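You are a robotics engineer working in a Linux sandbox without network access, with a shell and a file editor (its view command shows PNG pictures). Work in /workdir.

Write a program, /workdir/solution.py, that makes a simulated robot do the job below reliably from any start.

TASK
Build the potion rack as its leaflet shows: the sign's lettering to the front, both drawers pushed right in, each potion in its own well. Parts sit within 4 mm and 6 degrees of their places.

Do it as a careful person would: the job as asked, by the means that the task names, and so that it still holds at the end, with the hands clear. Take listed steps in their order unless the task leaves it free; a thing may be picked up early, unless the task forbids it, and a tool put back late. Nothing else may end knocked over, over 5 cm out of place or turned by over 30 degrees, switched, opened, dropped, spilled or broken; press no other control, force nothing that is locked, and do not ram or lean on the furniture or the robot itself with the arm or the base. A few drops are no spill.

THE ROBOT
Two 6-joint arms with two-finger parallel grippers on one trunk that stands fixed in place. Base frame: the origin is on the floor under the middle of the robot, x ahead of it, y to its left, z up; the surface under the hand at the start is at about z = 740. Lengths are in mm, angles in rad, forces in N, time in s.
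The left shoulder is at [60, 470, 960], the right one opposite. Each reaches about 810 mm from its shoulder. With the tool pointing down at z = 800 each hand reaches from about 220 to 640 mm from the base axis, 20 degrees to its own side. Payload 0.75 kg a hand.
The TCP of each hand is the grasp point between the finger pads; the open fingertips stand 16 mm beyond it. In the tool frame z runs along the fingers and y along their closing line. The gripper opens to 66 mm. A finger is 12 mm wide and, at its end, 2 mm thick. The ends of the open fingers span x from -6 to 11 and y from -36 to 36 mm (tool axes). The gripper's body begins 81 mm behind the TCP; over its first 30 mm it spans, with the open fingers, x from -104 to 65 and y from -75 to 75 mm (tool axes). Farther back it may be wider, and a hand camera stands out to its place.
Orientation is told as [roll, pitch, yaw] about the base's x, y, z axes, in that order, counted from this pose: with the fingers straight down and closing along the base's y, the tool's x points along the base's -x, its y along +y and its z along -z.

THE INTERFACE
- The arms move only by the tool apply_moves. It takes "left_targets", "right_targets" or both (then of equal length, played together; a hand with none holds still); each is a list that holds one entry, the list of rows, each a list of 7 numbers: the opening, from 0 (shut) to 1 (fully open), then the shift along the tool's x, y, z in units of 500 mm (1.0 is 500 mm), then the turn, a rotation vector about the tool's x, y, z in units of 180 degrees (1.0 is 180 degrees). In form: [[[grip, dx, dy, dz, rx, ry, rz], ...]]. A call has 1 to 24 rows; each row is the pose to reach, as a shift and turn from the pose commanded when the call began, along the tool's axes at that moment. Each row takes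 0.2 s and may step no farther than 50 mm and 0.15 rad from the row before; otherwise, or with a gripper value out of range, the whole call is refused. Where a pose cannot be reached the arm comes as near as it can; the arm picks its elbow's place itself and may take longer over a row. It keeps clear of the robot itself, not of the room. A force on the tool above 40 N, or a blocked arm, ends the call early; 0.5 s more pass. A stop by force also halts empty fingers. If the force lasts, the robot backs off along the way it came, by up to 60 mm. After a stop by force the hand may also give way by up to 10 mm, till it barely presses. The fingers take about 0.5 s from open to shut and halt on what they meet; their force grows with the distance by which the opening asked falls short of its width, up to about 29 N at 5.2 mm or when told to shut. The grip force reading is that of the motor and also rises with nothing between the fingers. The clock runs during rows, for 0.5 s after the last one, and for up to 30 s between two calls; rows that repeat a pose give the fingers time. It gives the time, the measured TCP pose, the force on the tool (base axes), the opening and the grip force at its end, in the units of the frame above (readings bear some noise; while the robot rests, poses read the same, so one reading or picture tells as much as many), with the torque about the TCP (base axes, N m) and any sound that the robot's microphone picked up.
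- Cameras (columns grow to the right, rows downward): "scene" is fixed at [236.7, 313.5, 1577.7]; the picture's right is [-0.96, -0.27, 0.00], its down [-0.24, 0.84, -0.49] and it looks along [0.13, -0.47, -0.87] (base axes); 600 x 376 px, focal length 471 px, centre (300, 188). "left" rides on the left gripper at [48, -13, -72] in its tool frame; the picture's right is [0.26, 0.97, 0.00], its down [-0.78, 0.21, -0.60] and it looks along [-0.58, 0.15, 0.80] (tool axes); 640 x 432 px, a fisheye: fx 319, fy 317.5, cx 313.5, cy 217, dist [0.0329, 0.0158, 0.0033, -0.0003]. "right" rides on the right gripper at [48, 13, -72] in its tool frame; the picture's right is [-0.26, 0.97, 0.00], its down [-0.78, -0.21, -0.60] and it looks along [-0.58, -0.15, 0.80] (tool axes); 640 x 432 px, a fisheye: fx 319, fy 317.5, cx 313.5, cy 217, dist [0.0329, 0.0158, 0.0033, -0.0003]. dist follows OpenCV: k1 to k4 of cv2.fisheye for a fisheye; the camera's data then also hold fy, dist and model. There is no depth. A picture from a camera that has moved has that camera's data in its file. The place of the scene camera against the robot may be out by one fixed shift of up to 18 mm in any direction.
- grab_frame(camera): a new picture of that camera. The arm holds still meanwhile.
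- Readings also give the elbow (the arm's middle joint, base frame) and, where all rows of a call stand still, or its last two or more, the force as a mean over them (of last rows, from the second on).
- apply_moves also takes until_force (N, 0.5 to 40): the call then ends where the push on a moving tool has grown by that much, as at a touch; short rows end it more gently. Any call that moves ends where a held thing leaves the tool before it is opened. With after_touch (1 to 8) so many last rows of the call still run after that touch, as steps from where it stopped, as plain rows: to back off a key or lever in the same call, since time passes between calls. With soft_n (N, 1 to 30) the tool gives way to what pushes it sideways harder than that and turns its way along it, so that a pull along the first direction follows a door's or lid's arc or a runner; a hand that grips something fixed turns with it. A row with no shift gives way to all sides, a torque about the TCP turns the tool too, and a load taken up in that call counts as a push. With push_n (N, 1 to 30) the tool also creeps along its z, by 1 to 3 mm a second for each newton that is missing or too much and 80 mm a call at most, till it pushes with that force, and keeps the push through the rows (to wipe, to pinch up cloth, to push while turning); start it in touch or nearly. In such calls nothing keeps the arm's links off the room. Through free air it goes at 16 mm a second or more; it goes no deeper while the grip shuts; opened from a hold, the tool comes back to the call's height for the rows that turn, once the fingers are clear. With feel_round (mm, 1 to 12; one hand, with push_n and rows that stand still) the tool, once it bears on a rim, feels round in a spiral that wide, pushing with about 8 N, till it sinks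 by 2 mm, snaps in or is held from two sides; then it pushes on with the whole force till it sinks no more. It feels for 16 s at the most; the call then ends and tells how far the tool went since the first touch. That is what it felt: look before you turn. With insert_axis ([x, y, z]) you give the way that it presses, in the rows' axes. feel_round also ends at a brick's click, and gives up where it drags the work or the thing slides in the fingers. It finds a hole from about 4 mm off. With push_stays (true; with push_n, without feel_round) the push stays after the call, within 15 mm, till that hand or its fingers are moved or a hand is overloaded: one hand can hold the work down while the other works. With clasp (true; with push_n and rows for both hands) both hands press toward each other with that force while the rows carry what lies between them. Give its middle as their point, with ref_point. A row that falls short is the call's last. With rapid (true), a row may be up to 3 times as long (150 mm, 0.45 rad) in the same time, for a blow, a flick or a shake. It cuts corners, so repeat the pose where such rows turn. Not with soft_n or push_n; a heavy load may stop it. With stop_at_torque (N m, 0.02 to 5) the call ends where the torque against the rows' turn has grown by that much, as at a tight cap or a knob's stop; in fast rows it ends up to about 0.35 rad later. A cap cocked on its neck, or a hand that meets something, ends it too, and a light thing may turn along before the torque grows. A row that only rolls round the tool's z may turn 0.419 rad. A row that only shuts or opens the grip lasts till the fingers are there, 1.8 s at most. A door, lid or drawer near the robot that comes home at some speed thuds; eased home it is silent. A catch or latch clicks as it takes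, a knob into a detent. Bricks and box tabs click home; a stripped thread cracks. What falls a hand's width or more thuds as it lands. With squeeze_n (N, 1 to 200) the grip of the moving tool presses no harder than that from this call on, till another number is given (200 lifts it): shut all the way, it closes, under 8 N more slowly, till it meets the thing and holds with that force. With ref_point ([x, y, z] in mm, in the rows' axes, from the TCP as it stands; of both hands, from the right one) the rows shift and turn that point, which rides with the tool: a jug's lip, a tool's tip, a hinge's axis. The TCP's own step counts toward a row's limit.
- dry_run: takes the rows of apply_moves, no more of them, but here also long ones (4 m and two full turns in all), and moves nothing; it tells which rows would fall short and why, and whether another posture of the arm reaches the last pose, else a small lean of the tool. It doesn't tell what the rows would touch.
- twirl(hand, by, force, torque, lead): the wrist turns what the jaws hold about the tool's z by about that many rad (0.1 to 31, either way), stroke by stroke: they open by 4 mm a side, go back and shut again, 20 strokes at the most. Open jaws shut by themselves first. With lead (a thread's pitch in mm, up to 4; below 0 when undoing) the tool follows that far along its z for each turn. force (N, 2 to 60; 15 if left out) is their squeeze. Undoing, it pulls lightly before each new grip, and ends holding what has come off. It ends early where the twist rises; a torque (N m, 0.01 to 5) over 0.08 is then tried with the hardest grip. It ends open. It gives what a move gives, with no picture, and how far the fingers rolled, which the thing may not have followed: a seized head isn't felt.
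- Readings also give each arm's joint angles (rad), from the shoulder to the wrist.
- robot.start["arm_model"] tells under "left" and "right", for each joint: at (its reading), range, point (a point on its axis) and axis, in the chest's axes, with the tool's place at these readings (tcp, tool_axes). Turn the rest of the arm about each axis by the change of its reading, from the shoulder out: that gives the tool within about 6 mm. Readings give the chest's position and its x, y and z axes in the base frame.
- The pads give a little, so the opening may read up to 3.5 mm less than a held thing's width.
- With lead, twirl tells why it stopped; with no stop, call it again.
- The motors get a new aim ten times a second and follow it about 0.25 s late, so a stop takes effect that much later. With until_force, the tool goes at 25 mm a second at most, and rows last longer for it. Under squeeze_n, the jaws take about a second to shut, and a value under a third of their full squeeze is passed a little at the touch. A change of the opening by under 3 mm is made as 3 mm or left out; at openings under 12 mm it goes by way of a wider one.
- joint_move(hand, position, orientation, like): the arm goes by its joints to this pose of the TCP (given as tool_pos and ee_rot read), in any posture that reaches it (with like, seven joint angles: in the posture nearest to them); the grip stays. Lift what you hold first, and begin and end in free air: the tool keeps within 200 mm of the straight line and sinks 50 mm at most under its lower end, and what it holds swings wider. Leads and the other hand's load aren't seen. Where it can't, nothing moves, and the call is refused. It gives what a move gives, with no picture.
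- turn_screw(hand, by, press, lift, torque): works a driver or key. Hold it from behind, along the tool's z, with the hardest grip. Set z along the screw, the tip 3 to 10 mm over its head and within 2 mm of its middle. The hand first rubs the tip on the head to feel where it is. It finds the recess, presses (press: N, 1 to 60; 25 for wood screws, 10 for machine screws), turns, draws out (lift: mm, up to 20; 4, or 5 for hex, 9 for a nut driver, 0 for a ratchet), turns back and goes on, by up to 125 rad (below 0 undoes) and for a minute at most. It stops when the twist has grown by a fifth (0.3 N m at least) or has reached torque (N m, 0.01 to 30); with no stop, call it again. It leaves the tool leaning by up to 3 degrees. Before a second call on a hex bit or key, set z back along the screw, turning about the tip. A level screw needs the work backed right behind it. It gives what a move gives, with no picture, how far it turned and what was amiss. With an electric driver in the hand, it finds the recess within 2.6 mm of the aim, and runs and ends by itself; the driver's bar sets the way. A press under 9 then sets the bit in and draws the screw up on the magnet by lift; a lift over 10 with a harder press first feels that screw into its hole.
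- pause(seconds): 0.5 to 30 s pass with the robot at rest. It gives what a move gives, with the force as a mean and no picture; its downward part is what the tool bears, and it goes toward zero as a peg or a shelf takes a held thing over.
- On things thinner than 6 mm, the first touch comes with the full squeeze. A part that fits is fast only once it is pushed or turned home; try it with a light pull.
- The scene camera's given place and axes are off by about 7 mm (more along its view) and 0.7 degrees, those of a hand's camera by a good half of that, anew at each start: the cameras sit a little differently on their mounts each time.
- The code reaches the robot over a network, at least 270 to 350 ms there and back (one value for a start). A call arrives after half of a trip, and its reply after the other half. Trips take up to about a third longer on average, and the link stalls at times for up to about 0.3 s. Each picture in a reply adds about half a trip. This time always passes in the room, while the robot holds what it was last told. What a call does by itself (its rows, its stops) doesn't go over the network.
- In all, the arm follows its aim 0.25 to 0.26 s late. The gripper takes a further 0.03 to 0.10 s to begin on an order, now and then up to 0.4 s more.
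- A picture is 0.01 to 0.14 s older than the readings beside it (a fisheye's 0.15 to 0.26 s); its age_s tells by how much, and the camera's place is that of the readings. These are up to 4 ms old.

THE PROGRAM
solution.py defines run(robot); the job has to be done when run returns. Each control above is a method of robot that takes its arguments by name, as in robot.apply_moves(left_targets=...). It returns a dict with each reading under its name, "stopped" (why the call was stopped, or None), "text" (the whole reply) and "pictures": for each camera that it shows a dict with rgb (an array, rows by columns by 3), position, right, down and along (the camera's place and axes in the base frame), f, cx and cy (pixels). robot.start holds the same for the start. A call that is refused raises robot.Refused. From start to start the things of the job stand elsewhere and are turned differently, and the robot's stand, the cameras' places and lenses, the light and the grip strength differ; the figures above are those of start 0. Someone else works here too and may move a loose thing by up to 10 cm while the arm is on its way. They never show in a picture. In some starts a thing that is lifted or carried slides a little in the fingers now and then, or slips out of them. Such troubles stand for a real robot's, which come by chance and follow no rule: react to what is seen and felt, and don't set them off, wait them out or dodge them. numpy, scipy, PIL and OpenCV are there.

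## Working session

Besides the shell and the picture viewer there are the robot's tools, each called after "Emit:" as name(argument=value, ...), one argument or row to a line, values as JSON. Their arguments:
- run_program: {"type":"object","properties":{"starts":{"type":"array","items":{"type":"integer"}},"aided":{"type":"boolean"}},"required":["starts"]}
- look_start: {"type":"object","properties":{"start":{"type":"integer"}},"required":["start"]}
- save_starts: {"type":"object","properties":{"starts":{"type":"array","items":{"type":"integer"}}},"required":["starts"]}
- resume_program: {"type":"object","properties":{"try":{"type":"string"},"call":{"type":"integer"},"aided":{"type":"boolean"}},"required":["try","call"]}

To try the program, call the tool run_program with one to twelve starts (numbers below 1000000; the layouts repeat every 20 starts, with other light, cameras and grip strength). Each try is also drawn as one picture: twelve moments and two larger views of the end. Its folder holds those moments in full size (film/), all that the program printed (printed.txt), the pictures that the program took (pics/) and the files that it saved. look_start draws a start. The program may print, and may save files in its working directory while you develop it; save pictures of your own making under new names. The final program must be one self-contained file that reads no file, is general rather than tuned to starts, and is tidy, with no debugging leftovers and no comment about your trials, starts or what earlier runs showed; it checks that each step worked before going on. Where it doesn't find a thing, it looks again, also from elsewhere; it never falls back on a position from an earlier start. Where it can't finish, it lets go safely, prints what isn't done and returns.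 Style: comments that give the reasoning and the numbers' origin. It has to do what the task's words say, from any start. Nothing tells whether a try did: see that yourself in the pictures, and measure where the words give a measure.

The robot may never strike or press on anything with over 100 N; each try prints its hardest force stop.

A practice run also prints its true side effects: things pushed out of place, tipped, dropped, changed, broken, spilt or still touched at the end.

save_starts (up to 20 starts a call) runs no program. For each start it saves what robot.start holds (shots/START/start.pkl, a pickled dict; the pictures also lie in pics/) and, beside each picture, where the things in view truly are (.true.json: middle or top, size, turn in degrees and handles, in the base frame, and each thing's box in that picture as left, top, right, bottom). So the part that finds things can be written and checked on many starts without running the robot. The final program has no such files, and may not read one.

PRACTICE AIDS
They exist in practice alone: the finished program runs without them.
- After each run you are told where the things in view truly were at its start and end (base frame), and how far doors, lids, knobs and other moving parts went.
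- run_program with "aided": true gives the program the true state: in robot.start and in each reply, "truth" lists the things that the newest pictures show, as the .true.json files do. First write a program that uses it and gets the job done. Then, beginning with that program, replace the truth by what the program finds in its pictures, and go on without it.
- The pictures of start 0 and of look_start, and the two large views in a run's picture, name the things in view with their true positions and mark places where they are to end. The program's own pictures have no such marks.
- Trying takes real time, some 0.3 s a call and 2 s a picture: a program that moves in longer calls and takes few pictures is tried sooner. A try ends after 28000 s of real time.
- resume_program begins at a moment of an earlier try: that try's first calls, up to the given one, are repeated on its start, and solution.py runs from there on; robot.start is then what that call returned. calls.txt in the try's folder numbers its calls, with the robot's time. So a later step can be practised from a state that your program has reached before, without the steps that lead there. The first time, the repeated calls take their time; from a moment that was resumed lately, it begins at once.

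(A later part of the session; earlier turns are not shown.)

```bash
cd /workdir && grep -n "" runs/024_start23/log.txt | cut -c1-210 | awk '/pick_up divider/{f=1} f' | head -90
```

```text
75:[98] pick_up divider L 1.4 p[-24  0 34] z[ 5 0 -9] cam[-9 -0 -5] str458
76:   look102 l marks=121,0.92 hand[-0.7 -0.5  1.2 -0.3 -0.  -0. ] divider=51,0.95 at[  60.7  148.6   -0.1   -0.1   -0.1 -180. ] err[ 0.7 -0.4  0.4]
77:   look104 l marks=61,1.00 hand[ 0.   0.  -0.2  0.  -0.  -0.1] divider=51,0.97 at[ 60.8 148.6  -0.1   0.1   0.  180. ] err[ 0.8 -0.4  0.4]
78:   look109 l marks=67,0.99 hand[-0.4 -0.3 -0.3 -0.  -0.   0. ] divider=31,0.81 w=6.7 slid[0.8 0.7] at[ 60.7 149.7  34.9  -0.5  -0.4   0.4] err[ 0.6 -0.1  0.4]
79:[109] seat divider L 0.6 p[-24  0 34] z[ 5 0 -9] cam[-9 -0 -5] str528 pivot[-22.   0.   0.] entry[ 3.5  1.8 14.   3.  -7.   0. ]
80:   look112 l marks=223,0.95 hand[ 0.8  0.1  1.  -0.1  0.1  0.1] divider=33,0.91 w=6.7 slid[0.9 0.4] at[-12.1  -0.1  40.1   3.3  -6.3   0.2] err[ 0.2 -0.5  0.4]
81:   look114 l marks=163,0.94 hand[ 0.2  0.2  0.1  0.   0.  -0. ] divider=35,0.75 w=6.7 slid[0.9 0.3] at[-11.9   1.6  24.6   3.1  -6.7   0.3] err[ 0.3 -0.7 -0.1]
82:      lean117 cmd[ 3.5  1.8 14.   3.  -7.   0. ] now[ 4.5  3.  13.3  3.2 -7.4 -0.4] F[ 0.3 -1.6  9.1] depth 0.7
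83:    sweep (array([-0., -1., -0.]), 3, 3) [ 4.5  3.  13.3  3.2 -7.4 -0.4]
84:      lean118 cmd[ 3.5 -0.2 13.3  3.  -7.   0. ] now[ 4.8  2.6 13.4  3.2 -7.5 -0.4] F[-2.4  3.9  9.5] depth 0.6
85:      lean119 cmd[ 3.5 -2.2 13.3  3.  -7.   0. ] now[ 5.3  2.1 13.3  3.2 -7.5 -0.3] F[-2.7  5.7 10.2] depth 0.7
86:      lean120 cmd[ 3.5 -4.2 13.3  3.  -7.   0. ] now[ 5.1  0.4 12.8  3.3 -7.5 -0.4] F[-1.2  2.2  6.6] depth 1.2
87:      lean121 cmd[ 3.5 -6.2 12.8  3.  -7.   0. ] now[ 2.8  1.   8.   3.5 -7.1 -0.3] F[-1.9  4.4  4.5] depth 6.0
88:    sweep (array([-1., -0., -0.]), 0, np.float64(7.362251109826489)) [ 2.8  1.   8.   3.5 -7.1 -0.3]
89:      lean122 cmd[ 1.5 -2.3  8.   3.  -7.   0. ] now[ 2.4  0.2  6.9  3.3 -7.3 -0.1] F[-0.8 -0.4  6.6] depth 7.1
90:      lean123 cmd[-0.5 -2.3  6.9  3.  -7.   0. ] now[ 1.6  0.5  4.7  3.2 -7.3 -0.1] F[ 0.7 -2.   6.6] depth 9.3
91:   look124 l marks=93,0.85 hand[ 0.3 -0.4 -0.1 -0.  -0.  -0. ] divider=26,0.52 w=6.7 slid[0.7 2.2] at[-10.6   0.1  14.    2.9  -9.6   0.1] err[ 0.4  0.8 -1.9]
92:      lean125 cmd[-0.5 -2.3  3.2  0.   0.   0. ] now[-4.   0.1  0.8  0.6 -0.5 -0.5] F[-5.5  3.2 14.8] depth 13.2
93:      lean126 cmd[0. 0. 0. 0. 0. 0.] now[-3.5 -0.5  0.9  0.3 -0.4 -0.3] F[-5.8  2.6 13.9] depth 13.1
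94:   look127 l marks=77,0.98 hand[-0.  -0.2 -0.  -0.   0.   0. ] divider=12,0.75 w=6.7 slid[3.7 9.9] at[-9.1  1.1  7.3 -0.5 -7.6  2.4] err[ 3.7  2.3 -7.4]
95:      lean128 cmd[ 4.1  0.2 -1.6 -0.5 -7.6  2.4] now[ 4.7  0.8 -1.7 -0.4 -7.7  2.1] F[-1.3 -1.5 12.3] depth 15.7
96:    seating divider -> True [ 4.7  0.8 -1.7 -0.4 -7.7  2.1]
97:   look131 l marks=169,0.98 hand[ 0.1  0.2 -0.6 -0.  -0.1  0. ] divider=46,0.67 at[-13.    0.2   5.7  -0.9  -2.    0.7] err[ 1.1  0.6 -8.8]
98:== checkpoint 131
99:   sits divider True [-0.   0.2 -0.3 -0.9 -2.   0.7] 46,0.67
100:[131] settle_in divider [-0.   0.2 -0.3 -0.9 -2.   0.7]
101:[131] pick_up tread L 1.7 p[ 0 20 9] z[ -1  3 -10] cam[-3 9 3] str445
102:   look133 l marks=114,1.00 hand[-0.9  0.2 -0.8 -0.1  0.1 -0.1] tread=79,1.00 at[-34.9 260.6   0.2   0.1   0.1  15.2] err[ 0.1 -0.4  0.2]
103:   look137 l marks=46,1.00 hand[-0.2  0.1 -0.3  0.   0.1  0.1] tread=82,1.00 at[-35.  260.4   0.3   0.1   0.1  15.1] err[-0.  -0.6  0.3]
104:   look143 l marks=50,0.98 hand[-0.1 -0.1 -0.1 -0.   0.1  0.1] tread=81,0.94 w=41.3 slid[0.2 0.2] at[-33.  261.1  36.5   0.   -0.1  14.9] err[ 0.  -0.9  0.5]
105:[143] seat lower tread L 1.9 p[ 0 20 9] z[ 0 -3 -10] cam[ 0 -10  3] str564 pivot[0. 0. 0.] entry[-2.   1.3 12.6  0.  -7.   0. ]
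106:   look147 l marks=85,0.86 hand[-0.4  0.1 -0.2 -0.3 -0.1 -0. ] tread=87,0.92 w=41.3 slid[0.2 0.3] at[-33.1   3.2  82.8   0.6  -6.2  -0.3] err[ 0.1 -0.9  0.8]
107:   look149 l marks=79,0.86 hand[-0.2 -0.   0.4 -0.   0.1 -0. ] tread=88,0.92 w=41.3 slid[0.2 0.3] at[-30.2   3.9  70.2  -0.   -7.    0.1] err[-0.1 -0.1  1.2]
108:      lean154 cmd[-2.   1.3 12.6  0.  -7.   0. ] now[-3.2  0.1 12.5 -0.1 -6.9 -0.1] F[-0.6  0.1  6.8] depth 0.1
109:    sweep (array([-0., -1., -0.]), 4.3235294117647065, 4) [-3.2  0.1 12.5 -0.1 -6.9 -0.1]
110:      lean155 cmd[-2.  -0.7 12.5  0.  -7.   0. ] now[-3.2 -0.  12.5 -0.1 -6.9 -0.1] F[-2.8  3.9  5. ] depth 0.1
111:      lean156 cmd[-2.  -2.7 12.5  0.  -7.   0. ] now[-3.1 -0.5 12.4  0.1 -6.9 -0. ] F[-4.   3.9  5.8] depth 0.2
112:      lean157 cmd[-2.  -4.7 12.4  0.  -7.   0. ] now[-2.9 -3.1 12.5  0.1 -6.8  0.1] F[-5.1  5.8  6.1] depth 0.1
113:      lean158 cmd[-2.  -6.7 12.4  0.  -7.   0. ] now[-2.7 -4.  12.5  0.1 -6.8  0.1] F[-5.   7.4  5.6] depth 0.1
114:      lean159 cmd[-2.  -8.7 12.4  0.  -7.   0. ] now[-2.5 -5.3 12.7  0.2 -6.5  0.1] F[-6.5  9.1  6.4] depth -0.1
115:    sweep (array([1., 0., 0.]), 1.5, 4) [-2.5 -5.3 12.7  0.2 -6.5  0.1]
116:      lean160 cmd[ 0.  -8.4 12.4  0.  -7.   0. ] now[-2.1 -6.  12.6  0.2 -6.6  0.1] F[-8.4 10.5  8.5] depth -0.0
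117:      lean161 cmd[ 2.  -8.4 12.4  0.  -7.   0. ] now[ 0.1 -4.2  7.7  0.8 -6.5 -0. ] F[-3.9  4.8  3.1] depth 4.9
118:   look162 l marks=80,0.88 hand[-0.6  0.1 -0.  -0.   0.1 -0.1] tread=90,0.85 w=41.3 slid[0.5 1.8] at[-28.9  -2.8  64.3   2.7  -6.5   0.1] err[-0.7 -0.1  0.3]
119:      lean163 cmd[ 2.  -8.4  5.5  0.  -2.5  0. ] now[ 0.8 -4.8  7.4  0.6 -2.9 -0.3] F[-8.8 12.2  9.8] depth 5.2
120:      lean164 cmd[ 0.   0.   1.2  0.  -2.5  0. ] now[ 0.3 -3.9  5.9 -0.2 -2.9 -0.2] F[ 3.1 -3.3 12.6] depth 6.7
121:   look165 l marks=86,0.80 hand[ 0.   0.2 -0.4  0.   0.1  0. ] tread=89,0.84 w=41.3 slid[1.8 7.4] at[-28.9  -4.1  64.6   5.3  -3.5   0. ] err[-0.3  0.3  0.6]
122:      lean166 cmd[ 2.   0.   1.2  1.5 -2.5  0. ] now[-0.2 -4.5  6.5  1.  -2.9 -0.2] F[-4.   1.6 15.7] depth 6.1
123:      lean167 cmd[-2.   0.   1.2 -1.5 -2.5  0. ] now[-0.9 -3.4  5.1 -2.1 -2.9 -0.1] F[ 4.5 -4.1 13.6] depth 7.5
124:      lean168 cmd[ 0.   0.   1.2  0.  -2.5  0. ] now[-1.5 -2.   5.8 -0.8 -2.5  0.3] F[-3.4  3.2  9.7] depth 6.8
125:      lean169 cmd[ 0.   2.   1.2  0.  -1.   0. ] now[-2.2 -1.5  5.9 -0.4 -1.3 -0. ] F[-2.6  2.1 10.2] depth 6.7
126:      lean170 cmd[ 0.  -2.   1.2  0.  -4.   0. ] now[-1.5 -5.6  5.2 -0.5 -3.9 -0.2] F[-0.6  1.3 15.6] depth 7.4
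127:      lean171 cmd[ 0.   0.   1.2  0.  -2.5  0. ] now[-1.7 -3.9  5.4 -0.6 -3.1 -0.2] F[-0.9  0.6 11.4] depth 7.2
128:   look172 l marks=98,0.78 hand[-0.7 -0.1 -0.1  0.   0.  -0. ] tread=77,0.84 w=41.3 slid[ 3.5 12.8] at[-30.4  -3.2  64.1   4.7  -3.8  -0.1] err[-0.9  0.3  0.1]
129:      lean173 cmd[ 2.   0.   1.2  1.5 -2.5  0. ] now[-1.5 -4.3  6.   1.  -2.5 -0.3] F[-0.5 -0.2 17.2] depth 6.6
130:      lean174 cmd[-2.   0.   1.2 -1.5 -2.5  0. ] now[-1.8 -3.8  4.9 -1.8 -2.8 -0.1] F[ 2.6 -3.  15.3] depth 7.7
131:      lean175 cmd[ 0.   0.   1.2  0.  -2.5  0. ] now[-2.2 -2.4  5.3 -0.8 -2.5  0.3] F[-2.7  1.7 14.4] depth 7.3
132:      lean176 cmd[ 0.   2.   1.2  0.  -1.   0. ] now[-3.  -1.3  5.3 -0.5 -1.6 -0.1] F[-3.3  1.5 13.3] depth 7.3
133:      lean177 cmd[ 0.  -2.   1.2  0.  -4.   0. ] now[-2.8 -4.6  4.6 -0.8 -3.6  0. ] F[-0.3 -0.3 18. ] depth 8.0
134:      lean178 cmd[ 0.   0.   1.2  0.  -2.5  0. ] now[-3.1 -2.7  5.  -0.5 -2.8 -0.4] F[-4.   1.8 13.7] depth 7.6
135:   look179 l marks=97,0.61 hand[-0.1  0.2 -0.2  0.  -0.1  0.1] tread=66,0.74 w=41.3 slid[ 5.3 18. ] at[-32.   -2.8  64.    4.8  -3.4  -0.3] err[-0.4  0.7  1. ] side:17,0.30
136:      lean180 cmd[ 2.   0.   1.2  1.5 -2.5  0. ] now[-3.1 -5.   5.5  0.8 -2.5 -0.6] F[-1.9  1.  22.4] depth 7.1
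137:      lean181 cmd[-2.   0.   1.2 -1.5 -2.5  0. ] now[-3.7 -3.4  4.7 -2.  -2.8 -0.3] F[ 3.7 -4.9 18.2] depth 7.9
138:      lean182 cmd[ 0.   0.   1.2  0.  -2.5  0. ] now[-4.  -1.6  4.6 -0.7 -2.6  0.2] F[-4.   1.1 17.5] depth 8.0
139:      lean183 cmd[ 0.   2.   1.2  0.  -1.   0. ] now[-4.2 -0.2  5.3 -0.5 -1.3 -0. ] F[-3.1  1.2 15.1] depth 7.3
140:      lean184 cmd[ 0.  -2.   1.2  0.  -4.   0. ] now[-3.4 -4.7  4.4 -0.5 -3.3 -0.2] F[-1.7  1.4 21.1] depth 8.2
141:      lean185 cmd[ 0.   0.   1.2  0.  -2.5  0. ] now[-3.5 -3.7  4.4 -0.5 -2.7 -0.1] F[-2.6  0.6 18.1] depth 8.2
142:   look186 l marks=97,0.59 hand[-0.3  0.2 -0.3 -0.1 -0.2  0.1] tread=69,0.75 w=41.3 slid[ 7.2 23. ] at[-32.5  -3.7  63.6   4.7  -3.2  -0. ] err[0.1 0.7 0.6] side:18,0.23
143:[187] !!     seating lower tread -> False [-4.6 -0.1 27.   5.  -3.1 -0.1]
144:   look189 l marks=78,0.88 hand[ 0.3 -0.  -0.2 -0.2 -0.2  0. ] tread=64,0.75 w=41.3 slid[ 7.3 23.3] at[-30.4  -2.2  87.6   0.6  -7.2  -0.3] err[0.7 0.7 0.5]
145:[189] !! the tread has slid in the fingers
146:== checkpoint 189
147:   look192 l marks=119,0.91 hand[-0.5  0.3 -0.  -0.1  0.2 -0.1] tread=64,0.81 w=41.3 slid[0.1 0.5] at[-71.8   0.2  85.4   0.6  -7.4  -0.5] err[0.3 0.1 1.3]
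148:[192] !! giving up: there is no way to bring the lower tread to its place
149:[192] put_down [432.  280.4 749.3   0.1   0.1  16.1]
150:   look194 l marks=17,0.94 hand[-0.3 -0.  -0.2 -0.1 -0.   0.2] tread=62,0.95 w=41.3 slid[0.1 0.5] at[-36.3 262.5  35.9   0.2   0.2  15.1] err[ 0.7 -0.5 -0.1]
151:   look200 l marks=20,1.00 hand[ 0.2  0.3  0.   0.  -0.   0.1] tread=104,0.97 at[-31.9 258.8   0.5  -0.2  -0.6  14.8] err[ 0.  -0.2  0.5]
152:[201] !! not in place: lower tread, upper tread, sign, left drawer, right drawer, blue potion, green potion, red potion, yellow potion
153:[201] !! real 257 s
```

```bash
cd /workdir && grep -n "" runs/024_start24/log.txt | cut -c1-210 | awk 'NR>50' | head -40; ls runs/024_start24 | head -80 | tr '\n' ' '
```

```text
51:[55] !! the side isn't where it was
52:== checkpoint 55
53:   look57 l marks=8,1.00 hand[-0.1  0.1 -0.  -0.  -0.  -0. ] side=41,0.23 w=7.0 slid[1.1 1.1] at[ 89.6 255.1  34.9   1.1  -0.   90.9] err[  0.7 -16.   22.9] DOUBT:side
54:[57] !! the side isn't where it was
55:== checkpoint 57
56:   look59 l marks=8,1.00 hand[ 0.1  0.  -0.   0.   0.  -0. ] side=52,0.19 w=7.0 slid[1.4 1.6] at[ 89.5 254.   35.1   0.8   0.5  91.5] err[  0.7 -16.2  23.1] DOUBT:side
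57:[59] !! the side isn't where it was
58:== checkpoint 59
59:   look61 l marks=8,1.00 hand[ 0.1 -0.1  0.2 -0.   0.   0. ] side=48,0.20 w=7.0 slid[1.4 1.8] at[ 89.6 254.   35.3   0.8   0.6  91.8] err[ -0.1 -16.1  22.3] DOUBT:side
60:[61] !! the side isn't where it was
61:== checkpoint 61
62:   look63 l marks=8,1.00 hand[-0.1 -0.  -0.1  0.  -0.   0. ] side=47,0.21 w=7.0 slid[2. 2.] at[ 89.6 253.3  34.8   0.7   1.1  91.8] err[  0.3 -16.3  21.8] DOUBT:side
63:[63] !! the side isn't where it was
64:== checkpoint 63
65:   look65 l marks=8,1.00 hand[-0.   0.1 -0.  -0.  -0.  -0. ] side=50,0.20 w=7.2 slid[3.1 2.6] at[ 89.6 250.8  34.7  -0.3   2.3  91.8] err[  0.4 -16.8  20.6] DOUBT:side
66:[65] !! the side isn't where it was
67:== checkpoint 65
68:   look67 l marks=8,1.00 hand[-0.  0. -0. -0.  0.  0.] side=51,0.23 w=7.2 slid[3.  2.6] at[ 89.7 250.8  35.3  -0.4   2.3  91.9] err[  0.4 -16.7  21.2] DOUBT:side
69:[67] !! the side isn't where it was
70:== checkpoint 67
71:   look69 l marks=8,1.00 hand[-0.1 -0.  -0.   0.  -0.  -0. ] side=53,0.24 w=7.2 slid[3.5 2.9] at[ 89.9 250.   35.2  -0.7   2.7  91.9] err[  0.6 -16.9  20.2] DOUBT:side
72:[69] !! the side isn't where it was
73:== checkpoint 69
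74:   look71 l marks=8,1.00 hand[-0.1 -0.  -0.  -0.   0.   0. ] side=52,0.25 w=7.2 slid[3.2 2.6] at[ 89.9 250.9  35.3  -0.2   2.3  91.8] err[  0.7 -16.8  20.2] DOUBT:side
75:[71] !! the side isn't where it was
76:== checkpoint 71
77:   look73 l marks=8,1.00 hand[ 0.2  0.   0.  -0.   0.   0. ] side=52,0.20 w=7.2 slid[3.3 2.3] at[ 89.8 251.2  35.3   0.1   2.1  91.6] err[  0.8 -16.9  20.2] DOUBT:side
78:[73] !! the side isn't where it was
79:== checkpoint 73
80:   look75 l marks=9,1.00 hand[ 0.  0. -0. -0.  0. -0.] side=54,0.28 w=7.2 slid[3.9 2.9] at[ 89.9 249.8  35.1  -0.5   2.9  91.6] err[  1.  -17.1  19. ] DOUBT:side
81:[75] !! the side isn't where it was
82:== checkpoint 75
83:   look77 l marks=9,1.00 hand[ 0.  -0.2  0.1  0.   0.   0. ] side=54,0.29 w=7.2 slid[3.6 2.7] at[ 90.  250.4  35.8  -0.3   2.5  91.7] err[  1.  -17.1  19.8] DOUBT:side
84:[77] !! the side isn't where it was
85:== checkpoint 77
86:   look79 l marks=9,1.00 hand[-0.1  0.   0.1  0.  -0.   0. ] side=56,0.26 w=7.2 slid[3.9 2.8] at[ 90.  250.1  35.8  -0.3   2.6  91.7] err[  1.  -17.2  19.7] DOUBT:side
87:[79] !! the side isn't where it was
88:== checkpoint 79
89:   look81 l marks=9,1.00 hand[-0.   0.1 -0.1  0.  -0.  -0. ] side=57,0.30 w=7.2 slid[3.5 2.6] at[ 89.9 250.7  36.3  -0.1   2.3  91.7] err[  0.8 -17.   20.3] DOUBT:side
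90:[81] !! the side isn't where it was
calls.txt film film.png fit0000.jpg fit0005.jpg fit0008.jpg fit0011.jpg fit0014.jpg fit0019.jpg fit0023.jpg fit0025.jpg fit0036.jpg fit0039.jpg fit0043.jpg fit0046.jpg fit0049.jpg fit0053.jpg fit0055.jpg fit0057.jpg fit0059.jpg fit0061.jpg fit0063.jpg fit0065.jpg fit0067.jpg fit0069.jpg fit0071.jpg fit0073.jpg fit0075.jpg fit0077.jpg fit0079.jpg fit0081.jpg fit0083.jpg fit0085.jpg fit0087.jpg fit0089.jpg fit0091.jpg fit0093.jpg log.txt pics printed.txt solution.py state43.pkl state53.pkl state55.pkl state57.pkl state59.pkl state61.pkl state63.pkl state65.pkl state67.pkl state69.pkl state71.pkl state73.pkl state75.pkl state77.pkl state79.pkl state8.pkl state81.pkl state83.pkl state85.pkl state87.pkl state89.pkl 
```

```bash
cd /workdir && sed -n 40,50p runs/024_start24/log.txt | cut -c1-220; ./py tools/mont.py tmp/m.jpg 2 0.75 0 runs/024_start24/fit0049.jpg runs/024_start24/fit0053.jpg runs/024_start23/fit0124.jpg runs/024_start23/fit0127.jpg runs/024_start23/fit0131.jpg runs/024_start23/fit0147.jpg; cat tools/mont.py
```

```text
   look43 l marks=227,0.98 hand[-0.3  0.1 -0.1  0.   0.1  0. ] side=89,0.98 at[  6.1 -66.    5.9   0.1   0.5   0.2] err[ 0.7 -0.  -0.1]
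== checkpoint 43
   sits right side True [ 0.1  0.  -0.1  0.1  0.5  0.2] 89,0.98
[43] settle_in right side [ 0.1  0.  -0.1  0.1  0.5  0.2]
[43] pick_up side L 0.7 p[-22  0 38] z[ 0  3 -10] cam[ 0 10 3] str573
   look46 l marks=49,1.00 hand[-1.2 -0.1  0.7  0.5 -0.  -0. ] side=73,0.88 at[ 90.2 256.4  -0.2  -0.   -0.1  89.9] err[ 0.1  0.3 -0.2]
   look49 l marks=35,1.00 hand[ 0.1 -0.1  0.1 -0.1 -0.  -0. ] side=75,0.79 at[ 90.1 256.4  -0.2   0.   -0.   90.1] err[ 0.1  0.3 -0.2]
   look53 l marks=9,1.00 hand[-0.   0.1 -0.5  0.1 -0.1 -0. ] side=49,0.20 w=7.2 slid[1.1 1.2] at[ 88.8 257.   33.3   1.6  -0.1  90.9] err[  0.1 -14.5  23.3] DOUBT:side
[53] !! the side isn't where it was
== checkpoint 53
   look55 l marks=9,1.00 hand[ 0.1 -0.   0.4 -0.1  0.   0. ] side=45,0.17 w=7.2 slid[0.5 2.2] at[ 89.3 257.5  34.5   2.3  -0.8  91.3] err[  0.6 -15.3  23.4] DOUBT:side
import sys,cv2,numpy as np
# mont.py out cols scale rot files...
out,cols,scale,rot=sys.argv[1],int(sys.argv[2]),float(sys.argv[3]),int(sys.argv[4])
ims=[]
for f in sys.argv[5:]:
    im=cv2.imread(f)
    if rot and 'scene' not in f: im=im[::-1,::-1].copy()
    im=cv2.resize(im,None,fx=scale,fy=scale,interpolation=cv2.INTER_CUBIC if scale>1 else cv2.INTER_AREA)
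    cv2.putText(im,f.split('/')[-1][:-4],(4,14),0,0.5,(0,255,255),1)
    ims.append(im)
H=max(i.shape[0] for i in ims);W=max(i.shape[1] for i in ims)
ims=[np.pad(i,((0,H-i.shape[0]),(0,W-i.shape[1]),(0,0))) for i in ims]
while len(ims)%cols: ims.append(ims[0]*0)
cv2.imwrite(out,np.vstack([np.hstack(ims[i:i+cols]) for i in range(0,len(ims),cols)]))
```

View /workdir/tmp/m.jpg

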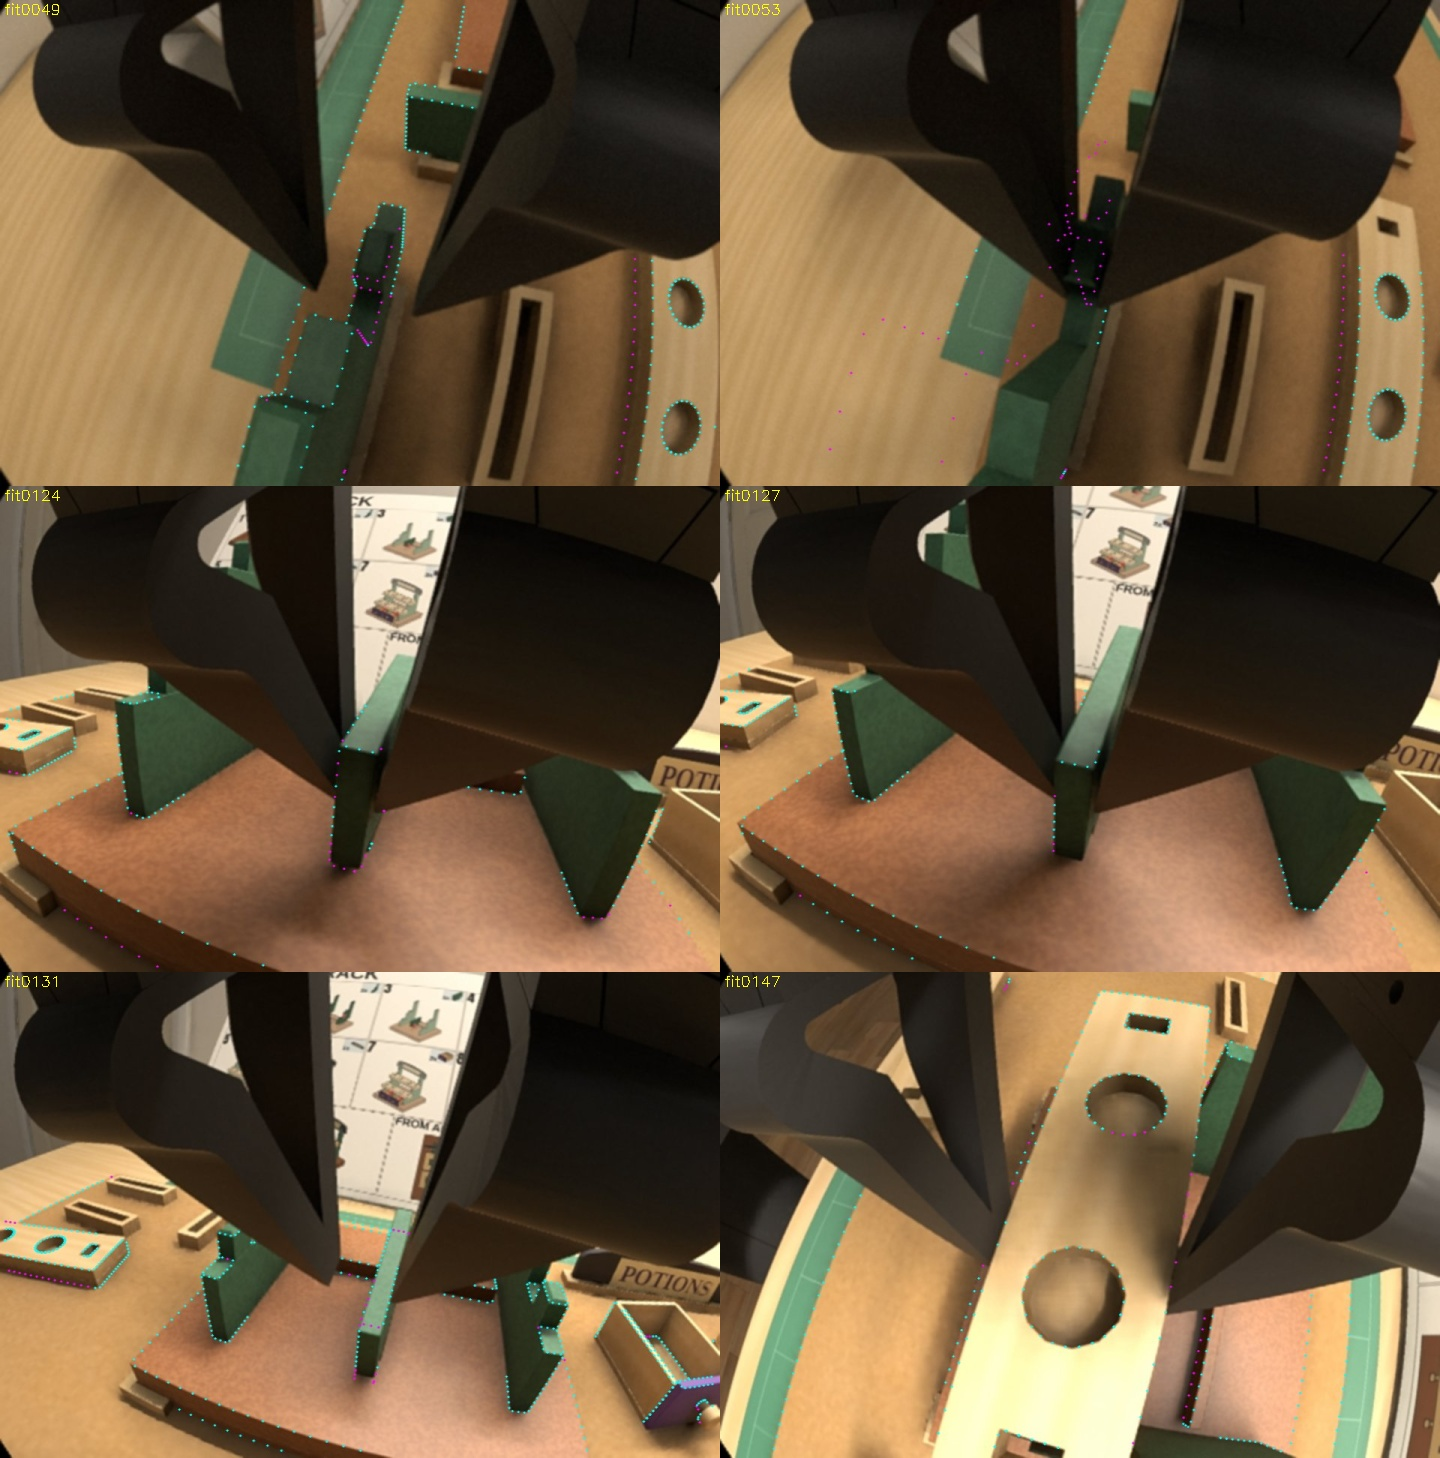

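```bash
cd /workdir && for r in runs/023_start0 runs/023_start11 runs/024_start23 runs/024_start24 runs/024_start26 runs/024_start33; do echo "== $r"; awk '/\] seat /{printf "\n%s: ", substr($0,1,150); next} /slid\[/{match($0,/slid\[[^]]*\]/); printf "%s ", substr($0,RSTART+4,RLENGTH-4)}' $r/log.txt | sed 's/pivot/\n     piv/; s/  */ /g' | paste - - - - - - - - - - - - - - - - - - - - - - - - - - - - - - | sed 's/\t\[/\n[/g; s/\t//g' | grep -E "side|divider" | cut -c1-230; done; head -60 runs/024_start24/calls.txt | tail -14
```

```text
== runs/023_start0
[38] seat right side R 2.1 p[ 2 0 78] z[ 0 -0 -10] cam[-10 0 -0] str485  piv[34. 0. 0.] entry[-3.5 -1.8 14. -3. 7. 0. ]: [1.2 0.5] [1.3 0.5] [1.4 1.5] [1.5 1.1] [0.8 0.8] [0.8 0.5] [2.5 0.2] [2.5 0.2] 
[101] seat left side R 0.5 p[-22 0 38] z[ 5 -0 -9] cam[ 9 -0 5] str478  piv[-36. 0. 0.] entry[ 3.5 -1.8 14. -3. -7. 0. ]: [2.5 0.4] [2.5 0.4] [2.4 0.5] [1.8 1.1] [0.9 1.4] 
[138] seat divider R 1.1 p[-24 0 34] z[ 7 -0 -7] cam[-7 0 -7] str392  piv[-22. 0. 0.] entry[ 3.5 -1.8 14. -3. -7. 0. ]: [1.1 2.1] [1.1 2. ] [1.1 2. ] [0.7 1.8] [1.2 0.4] 
== runs/023_start11
[63] seat left side L 0.7 p[-22 0 38] z[ 9 0 -5] cam[-5 -0 -9] str507  piv[-36. 0. 0.] entry[ 3.5 1.8 14. 3. -7. 0. ]: [0.9 0.9] [0.9 0.8] [1. 0.7] [0.8 0.5] [0.8 0.6] [1. 0.5] [1.2 0.3] [1.2 0.2] 
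[113] seat right side R 0.5 p[-22 0 38] z[ 5 0 -9] cam[9 0 5] str434  piv[-36. 0. 0.] entry[ 3.5 -1.8 14. -3. -7. 0. ]: [1.2 0.3] [1.2 0.3] [1.3 0.4] [1.1 0.7] [0.6 0.5] 
[147] seat divider L 0.6 p[-24 0 34] z[ 5 0 -9] cam[-9 -0 -5] str587  piv[-22. 0. 0.] entry[ 3.5 1.8 14. 3. -7. 0. ]: [1. 1.2] [1.1 1.3] [0.9 0.7] [0.6 0.4] [0.9 0.3] 
== runs/024_start23
[20] seat left side L 0.8 p[-22 0 38] z[ 9 0 -5] cam[-5 -0 -9] str446  piv[-36. 0. 0.] entry[ 3.5 1.8 14. 3. -7. 0. ]: [0.7 1.3] [0.7 1.2] [0.7 0.8] [1.3 0.7] [1. 0.5] [1. 0.5] [2.2 0.4] [2.4 0.3] 
[71] seat right side R 0.5 p[-22 0 38] z[ 5 0 -9] cam[9 0 5] str511  piv[-36. 0. 0.] entry[ 3.5 -1.8 14. -3. -7. 0. ]: [2.4 0.3] [2.4 0.3] [2.4 0.5] [2.4 0.8] [0.8 0.7] 
[109] seat divider L 0.6 p[-24 0 34] z[ 5 0 -9] cam[-9 -0 -5] str528  piv[-22. 0. 0.] entry[ 3.5 1.8 14. 3. -7. 0. ]: [0.9 0.4] [0.9 0.3] [0.7 2.2] [3.7 9.9] [0.2 0.2] 
== runs/024_start24
[19] seat right side L 0.7 p[-22 0 38] z[ 9 -0 -5] cam[-5 0 -9] str534  piv[-36. 0. 0.] entry[ 3.5 1.8 14. 3. -7. 0. ]: [1. 0.8] [1. 0.9] [0.9 0.6] [1.4 0.5] [1.1 1.2] [0.5 2.2] [1.1 1.1] [1.4 1.6] [1.4 1.8] [2. 2.] [3.1 2.6] [3. 
== runs/024_start26
[21] seat left side L 0.8 p[-22 0 38] z[ 9 -1 -5] cam[-5 0 -9] str481  piv[-36. 0. 0.] entry[ 3.5 1.8 14. 3. -7. 0. ]: [1.9 1. ] [2. 1.1] [1.9 0.8] [1.9 0.7] [1.1 0.9] [1.2 0.7] [3.1 0.3] [3.2 0.3] 
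[82] seat right side R 0.5 p[-22 0 38] z[ 5 -0 -9] cam[ 9 -1 5] str539  piv[-36. 0. 0.] entry[ 3.5 -1.8 14. -3. -7. 0. ]: [3.2 0.3] [3.3 0.4] [3.3 0.5] [3.1 1.3] [1.2 1. ] 
[120] seat divider L 0.6 p[-24 0 34] z[ 5 -0 -9] cam[ 9 -1 5] str561  piv[-22. 0. 0.] entry[ 3.5 1.8 14. 3. -7. 0. ]: [2. 0.8] [2.4 0.8] [2.8 3.6] [2.5 7.1] [0.4 1.7] 
== runs/024_start33
[19] seat left side L 1.4 p[22 0 76] z[ 3 -0 -10] cam[-10 0 -3] str492  piv[34. 0. 0.] entry[-3.5 1.8 14. 3. 7. 0. ]: [0.6 0.4] [0.6 0.4] [0.3 1.3] [0.6 3.3] [0.3 0.5] 
[54] seat right side L 0.5 p[-22 0 38] z[ 3 -0 -10] cam[10 -0 3] str555  piv[-36. 0. 0.] entry[ 3.5 1.8 14. 3. -7. 0. ]: [0.4 0.3] [0.5 0.4] [1.9 6.1] [2.8 6.5] [0.4 1. ] 
[92] seat divider L 0.8 p[-24 0 34] z[ 7 -0 -7] cam[-7 0 -7] str444  piv[-22. 0. 0.] entry[ 3.5 1.8 14. 3. -7. 0. ]: [0.5 1.2] [0.5 1.1] [0.5 2.4] [ 1.2 12.3] [ 2.9 26.3] [ 7.4 40.4] [ 9. 53.7] [0.9 0.3] 
47 129.3 s apply_moves
48 130.5 s apply_moves
49 130.9 s grab_frame
50 133.1 s apply_moves
51 134.8 s apply_moves
52 136.9 s apply_moves
53 137.2 s grab_frame
54 139.3 s apply_moves
55 139.7 s grab_frame
56 141.7 s apply_moves
57 142.0 s grab_frame
58 144.1 s apply_moves
59 144.4 s grab_frame
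60 146.5 s apply_moves
```

```bash
cd /workdir && awk '/seat right side/{f=1} /pick_up tread/{if(f)exit} f' runs/024_start33/log.txt | cut -c1-190
```

```text
[54] seat right side L 0.5 p[-22  0 38] z[ 3 -0 -10] cam[10 -0 3] str555 pivot[-36.   0.   0.] entry[ 3.5  1.8 14.   3.  -7.   0. ]
   look58 l marks=168,0.88 hand[-0.5 -0.6 -0.5 -0.1 -0.   0. ] side=57,0.81 w=6.8 slid[0.4 0.3] at[  8.6 -63.3  43.1   3.2  -7.1   0.3] err[0.4 0.  0.4]
   look60 l marks=131,0.85 hand[ 0.   0.2  0.6  0.1  0.1 -0. ] side=55,0.77 w=6.8 slid[0.5 0.4] at[ 10.1 -62.6  23.8   3.6  -6.8  -0. ] err[0.5 0.4 0.1]
      lean65 cmd[ 3.5  1.8 14.   3.  -7.   0. ] now[ 3.4  2.9 13.2  2.9 -7.  -0.2] F[ 0.4 -3.  10.8] depth 0.8
    sweep (array([-0., -1., -0.]), 3, 3) [ 3.4  2.9 13.2  2.9 -7.  -0.2]
      lean66 cmd[ 3.5 -0.2 13.2  3.  -7.   0. ] now[ 3.8  2.5 13.3  2.9 -7.1 -0.2] F[-2.   2.7  8.7] depth 0.7
      lean67 cmd[ 3.5 -2.2 13.2  3.  -7.   0. ] now[ 4.1  2.1 13.3  3.  -7.1 -0.2] F[-3.1  4.4  7.8] depth 0.7
      lean68 cmd[ 3.5 -4.2 13.2  3.  -7.   0. ] now[ 4.9  1.2 13.   3.1 -7.1 -0.2] F[-3.2  5.8  8.2] depth 1.0
      lean69 cmd[ 3.5 -6.2 13.   3.  -7.   0. ] now[ 0.8  1.   3.8  3.5 -6.5 -0.2] F[-1.7  4.3  2. ] depth 10.2
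    sweep (array([-1., -0., -0.]), 0, np.float64(10.530854038360323)) [ 0.8  1.   3.8  3.5 -6.5 -0.2]
      lean70 cmd[ 1.5 -2.   3.8  3.  -7.   0. ] now[ 3.5  1.1 -1.   3.  -7.1 -0.2] F[ 4.4 -5.3  7.2] depth 15.0
   look71 l marks=121,0.82 hand[ 0.1  0.6  0.   0.1 -0.   0. ] side=42,0.80 w=7.0 slid[1.9 6.1] at[  5.8 -65.7   7.3   2.8  -1.3  -0.2] err[-0.2 -0.7  0.2]
      lean72 cmd[ 1.5 -2.  -0.7  0.   0.   0. ] now[-0.1  0.  -1.3  0.3 -0.5 -0.2] F[-1.  -1.3 13.1] depth 15.3
      lean73 cmd[0. 0. 0. 0. 0. 0.] now[-0.1 -0.2 -1.3  0.1 -0.4 -0.2] F[ 1.8 -4.9 11.5] depth 15.3
   look74 l marks=121,0.80 hand[-0.   0.1 -0.1 -0.   0.   0. ] side=43,0.84 w=6.8 slid[2.8 6.5] at[  5.7 -66.3   5.8   0.3   0.   -0.2] err[-0.3 -0.7 -0.2]
      lean75 cmd[-0.3 -0.1 -0.1  0.3  0.  -0.2] now[-0.  -0.2 -0.3  0.1 -0.4 -0.4] F[ 0.7 -3.6 10.7] depth 14.3
    seating right side -> True [-0.  -0.2 -0.3  0.1 -0.4 -0.4]
   look78 l marks=188,0.88 hand[ 0.3 -0.  -0.3 -0.1 -0.   0.1] side=67,0.92 at[  5.8 -66.1   6.5   0.2  -0.2  -0.4] err[ 0.5 -0.3  0.5]
== checkpoint 78
   sits right side True [-0.2 -0.1  0.5  0.2 -0.2 -0.4] 67,0.92
[78] settle_in right side [-0.2 -0.1  0.5  0.2 -0.2 -0.4]
[78] pick_up divider L 2.0 p[-24  0 34] z[ 7 -0 -7] cam[-7 0 -7] str367
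   look81 l marks=139,0.96 hand[ 0.1 -0.5  0.3 -0.4  0.1  0. ] divider=49,0.91 at[ 60.1 148.4  -0.    0.1   0.1   0.2] err[0.1 0.3 0.5]
   look85 l marks=79,0.94 hand[-0.2  0.1 -0.4 -0.   0.1 -0. ] divider=54,0.94 at[ 60.3 148.3  -0.1   0.1   0.    0.2] err[0.3 0.3 0.4]
   look92 l marks=76,0.99 hand[-0.4  0.  -0.4  0.  -0.1 -0. ] divider=39,0.97 w=6.8 slid[0.4 1. ] at[ 59.2 150.7  33.2   0.3  -0.4   0.7] err[0.  0.6 0.7]
[92] seat divider L 0.8 p[-24  0 34] z[ 7 -0 -7] cam[-7 0 -7] str444 pivot[-22.   0.   0.] entry[ 3.5  1.8 14.   3.  -7.   0. ]
   look96 l marks=257,0.96 hand[ 0.1 -0.4  0.4 -0.1  0.1  0.1] divider=44,0.98 w=6.8 slid[0.5 1.2] at[-10.6   2.   38.9   3.4  -7.   -0.1] err[ 0.5 -0.4  1.2]
   look98 l marks=227,0.96 hand[-0.2 -0.   0.1 -0.1  0.  -0. ] divider=42,0.83 w=6.8 slid[0.5 1.1] at[-10.7   2.8  25.1   3.1  -6.5  -0. ] err[ 0.5 -0.5  0.4]
      lean103 cmd[ 3.5  1.8 14.   3.  -7.   0. ] now[ 3.2  1.5 13.9  2.8 -7.3 -0.5] F[-1.7  0.1  6.9] depth 0.1
    sweep (array([-0., -1., -0.]), 3, 3) [ 3.2  1.5 13.9  2.8 -7.3 -0.5]
      lean104 cmd[ 3.5 -0.2 13.9  3.  -7.   0. ] now[ 0.8  0.7 10.3  2.9 -7.2 -0.6] F[ 0.7 -0.6  1.6] depth 3.7
    sweep (array([-1., -0., -0.]), 0, np.float64(7.362251109826489)) [ 0.8  0.7 10.3  2.9 -7.2 -0.6]
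      lean105 cmd[ 1.5 -0.2 10.3  3.  -7.   0. ] now[ 1.1  0.7  8.5  2.8 -7.2 -0.4] F[ 2.5 -1.1  2.4] depth 5.5
      lean106 cmd[-0.5 -0.2  8.5  3.  -7.   0. ] now[ 1.1  0.6  8.3  2.7 -7.3 -0.3] F[ 3.4 -1.2  3.2] depth 5.7
      lean107 cmd[-2.5 -0.2  8.3  3.  -7.   0. ] now[ 1.1  0.7  8.1  2.7 -7.3 -0.3] F[ 5.9 -2.5  2.5] depth 5.9
      lean108 cmd[-4.5 -0.2  8.1  3.  -7.   0. ] now[ 0.4  1.1  8.   2.6 -7.3 -0.2] F[ 7.4 -4.   2.4] depth 6.0
      lean109 cmd[-6.5 -0.2  8.   3.  -7.   0. ] now[-0.6  1.2  7.6  2.7 -7.4 -0.2] F[ 7.9 -4.3  2.1] depth 6.4
   look110 l marks=142,0.99 hand[-0.   0.   0.2  0.   0.1 -0. ] divider=25,0.96 w=7.0 slid[0.5 2.4] at[-13.    0.6  16.7   2.2  -8.7  -0.5] err[ 0.3 -0.4 -0.1]
      lean111 cmd[-3.4 -0.2  5.   0.   0.   0. ] now[-5.4  0.4  1.8  0.7 -0.6 -0.9] F[-1.5 -1.5  9.7] depth 12.2
      lean112 cmd[0. 0. 0. 0. 0. 0.] now[-5.3 -0.   1.8  0.5 -0.5 -0.9] F[-6.7  3.2 13. ] depth 12.2
   look113 l marks=139,0.96 hand[ 0.  -0.2 -0.  -0.  -0.  -0. ] divider=21,0.71 w=6.8 slid[ 1.2 12.3] at[-11.1   0.6  12.5   0.3 -10.4   0.6] err[ 1.5  0.4 -1.4]
      lean114 cmd[2.  0.  0.  1.5 0.  0. ] now[-3.4  0.8  0.3  1.3 -0.1 -0.2] F[-4.7  3.6 10.6] depth 13.7
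      lean115 cmd[-2.   0.   0.  -1.5  0.   0. ] now[-3.   0.2 -0.3 -0.9 -0.2 -0.3] F[-1.2 -0.6 15.7] depth 14.3
      lean116 cmd[0. 0. 0. 0. 0. 0.] now[-3.1  0.7 -0.1 -0.2 -0.1 -0.2] F[-2.7  2.2  9.7] depth 14.1
      lean117 cmd[0.  2.  0.  0.  1.5 0. ] now[-3.8  0.9 -0.6 -0.   1.1 -0.4] F[-2.2  0.1 14.5] depth 14.6
      lean118 cmd[ 0.  -2.   0.   0.  -1.5  0. ] now[-2.8  0.1 -0.4 -0.  -1.2  0.4] F[-2.2  2.8  9.7] depth 14.4
      lean119 cmd[0. 0. 0. 0. 0. 0.] now[-3.3  0.6 -0.6  0.2 -0.4 -0.5] F[-1.5 -0.7 14.3] depth 14.6
   look120 l marks=120,0.98 hand[-0.2  0.1 -0.1 -0.   0.  -0. ] divider=18,0.95 w=7.0 slid[ 2.9 26.3] at[ -8.7  -1.7  14.8   0.9 -14.3  -4.6] err[ 2.2 -1.8  0.5]
      lean121 cmd[2.  0.  0.  1.5 0.  0. ] now[-2.4  0.6  0.3  1.9 -0.5 -1.2] F[-4.8  3.9 15.1] depth 13.7
      lean122 cmd[-2.   0.   0.  -1.5  0.   0. ] now[-2.4 -0.1  0.3 -1.  -0.5 -1.2] F[ 1.8 -1.5 17.4] depth 13.7
      lean123 cmd[0. 0. 0. 0. 0. 0.] now[-2.4  0.4  0.4 -0.  -0.7 -1.1] F[-2.7 -0.8 12.6] depth 13.6
      lean124 cmd[0.  2.  0.  0.  1.5 0. ] now[-3.2  0.6  0.3  0.3  0.6 -1.2] F[ 0.2 -1.4 10.5] depth 13.7
      lean125 cmd[ 0.  -2.   0.   0.  -1.5  0. ] now[-1.9  0.5 -0.5  0.7 -1.6 -0.9] F[-1.7  0.1 19.4] depth 14.5
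      lean126 cmd[0. 0. 0. 0. 0. 0.] now[-2.4  0.6 -0.4  0.4 -0.8 -1.3] F[-0.3 -1.2 15.5] depth 14.4
   look127 l marks=111,0.98 hand[-0.1 -0.5 -0.1 -0.   0.1 -0.1] divider=20,0.91 w=7.0 slid[ 7.4 40.4] at[ -9.8  -0.7  15.4   0.5 -14.8  -1.5] err[ 0.9 -1.9  1. ]
      lean128 cmd[2.  0.  0.  1.5 0.  0. ] now[-3.2  0.4  0.3  1.7 -0.7 -1.1] F[-4.6  2.7 17. ] depth 13.7
      lean129 cmd[-2.   0.   0.  -1.5  0.   0. ] now[-3.5 -0.4  0.3 -0.9 -0.4 -1.1] F[ 2.6 -4.2 19.7] depth 13.7
      lean130 cmd[0. 0. 0. 0. 0. 0.] now[-3.6 -0.1  0.4  0.  -0.2 -1.1] F[-2.4 -1.5 15.6] depth 13.6
      lean131 cmd[0.  2.  0.  0.  1.5 0. ] now[-4.2  0.1  0.2 -0.   0.9 -1. ] F[-2.5 -0.8 16. ] depth 13.8
      lean132 cmd[ 0.  -2.   0.   0.  -1.5  0. ] now[-2.6 -0.  -0.6  0.7 -1.3 -1.2] F[-0.9 -0.2 24.3] depth 14.6
      lean133 cmd[0. 0. 0. 0. 0. 0.] now[-3.1 -0.1 -0.5  0.2 -0.7 -1. ] F[-0.9 -1.6 14.5] depth 14.5
   look134 l marks=114,0.96 hand[ 0.2 -0.1  0.2  0.  -0.   0. ] divider=15,1.00 w=7.0 slid[ 9.  53.7] at[ -8.8   0.7  12.5   0.6 -14.1  -1. ] err[ 2.3  0.5 -1.8]
      lean135 cmd[  4.9   1.1   1.1   0.6 -14.1  -1. ] now[  4.7   1.2   0.    0.9 -14.3  -1.6] F[ 1.6 -2.3 11.9] depth 14.0
    seating divider -> True [  4.7   1.2   0.    0.9 -14.3  -1.6]
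   look138 l marks=190,0.99 hand[-0.1 -0.2 -0.5  0.   0.1  0.1] divider=30,0.62 at[-13.2   0.3   6.7  -1.2  -3.7   0.8] err[ 2.2  0.8 -6.9]
== checkpoint 138
   sits divider True [-0.2  0.3  0.7 -1.2 -3.7  0.8] 30,0.62
[138] settle_in divider [-0.2  0.3  0.7 -1.2 -3.7  0.8]
```

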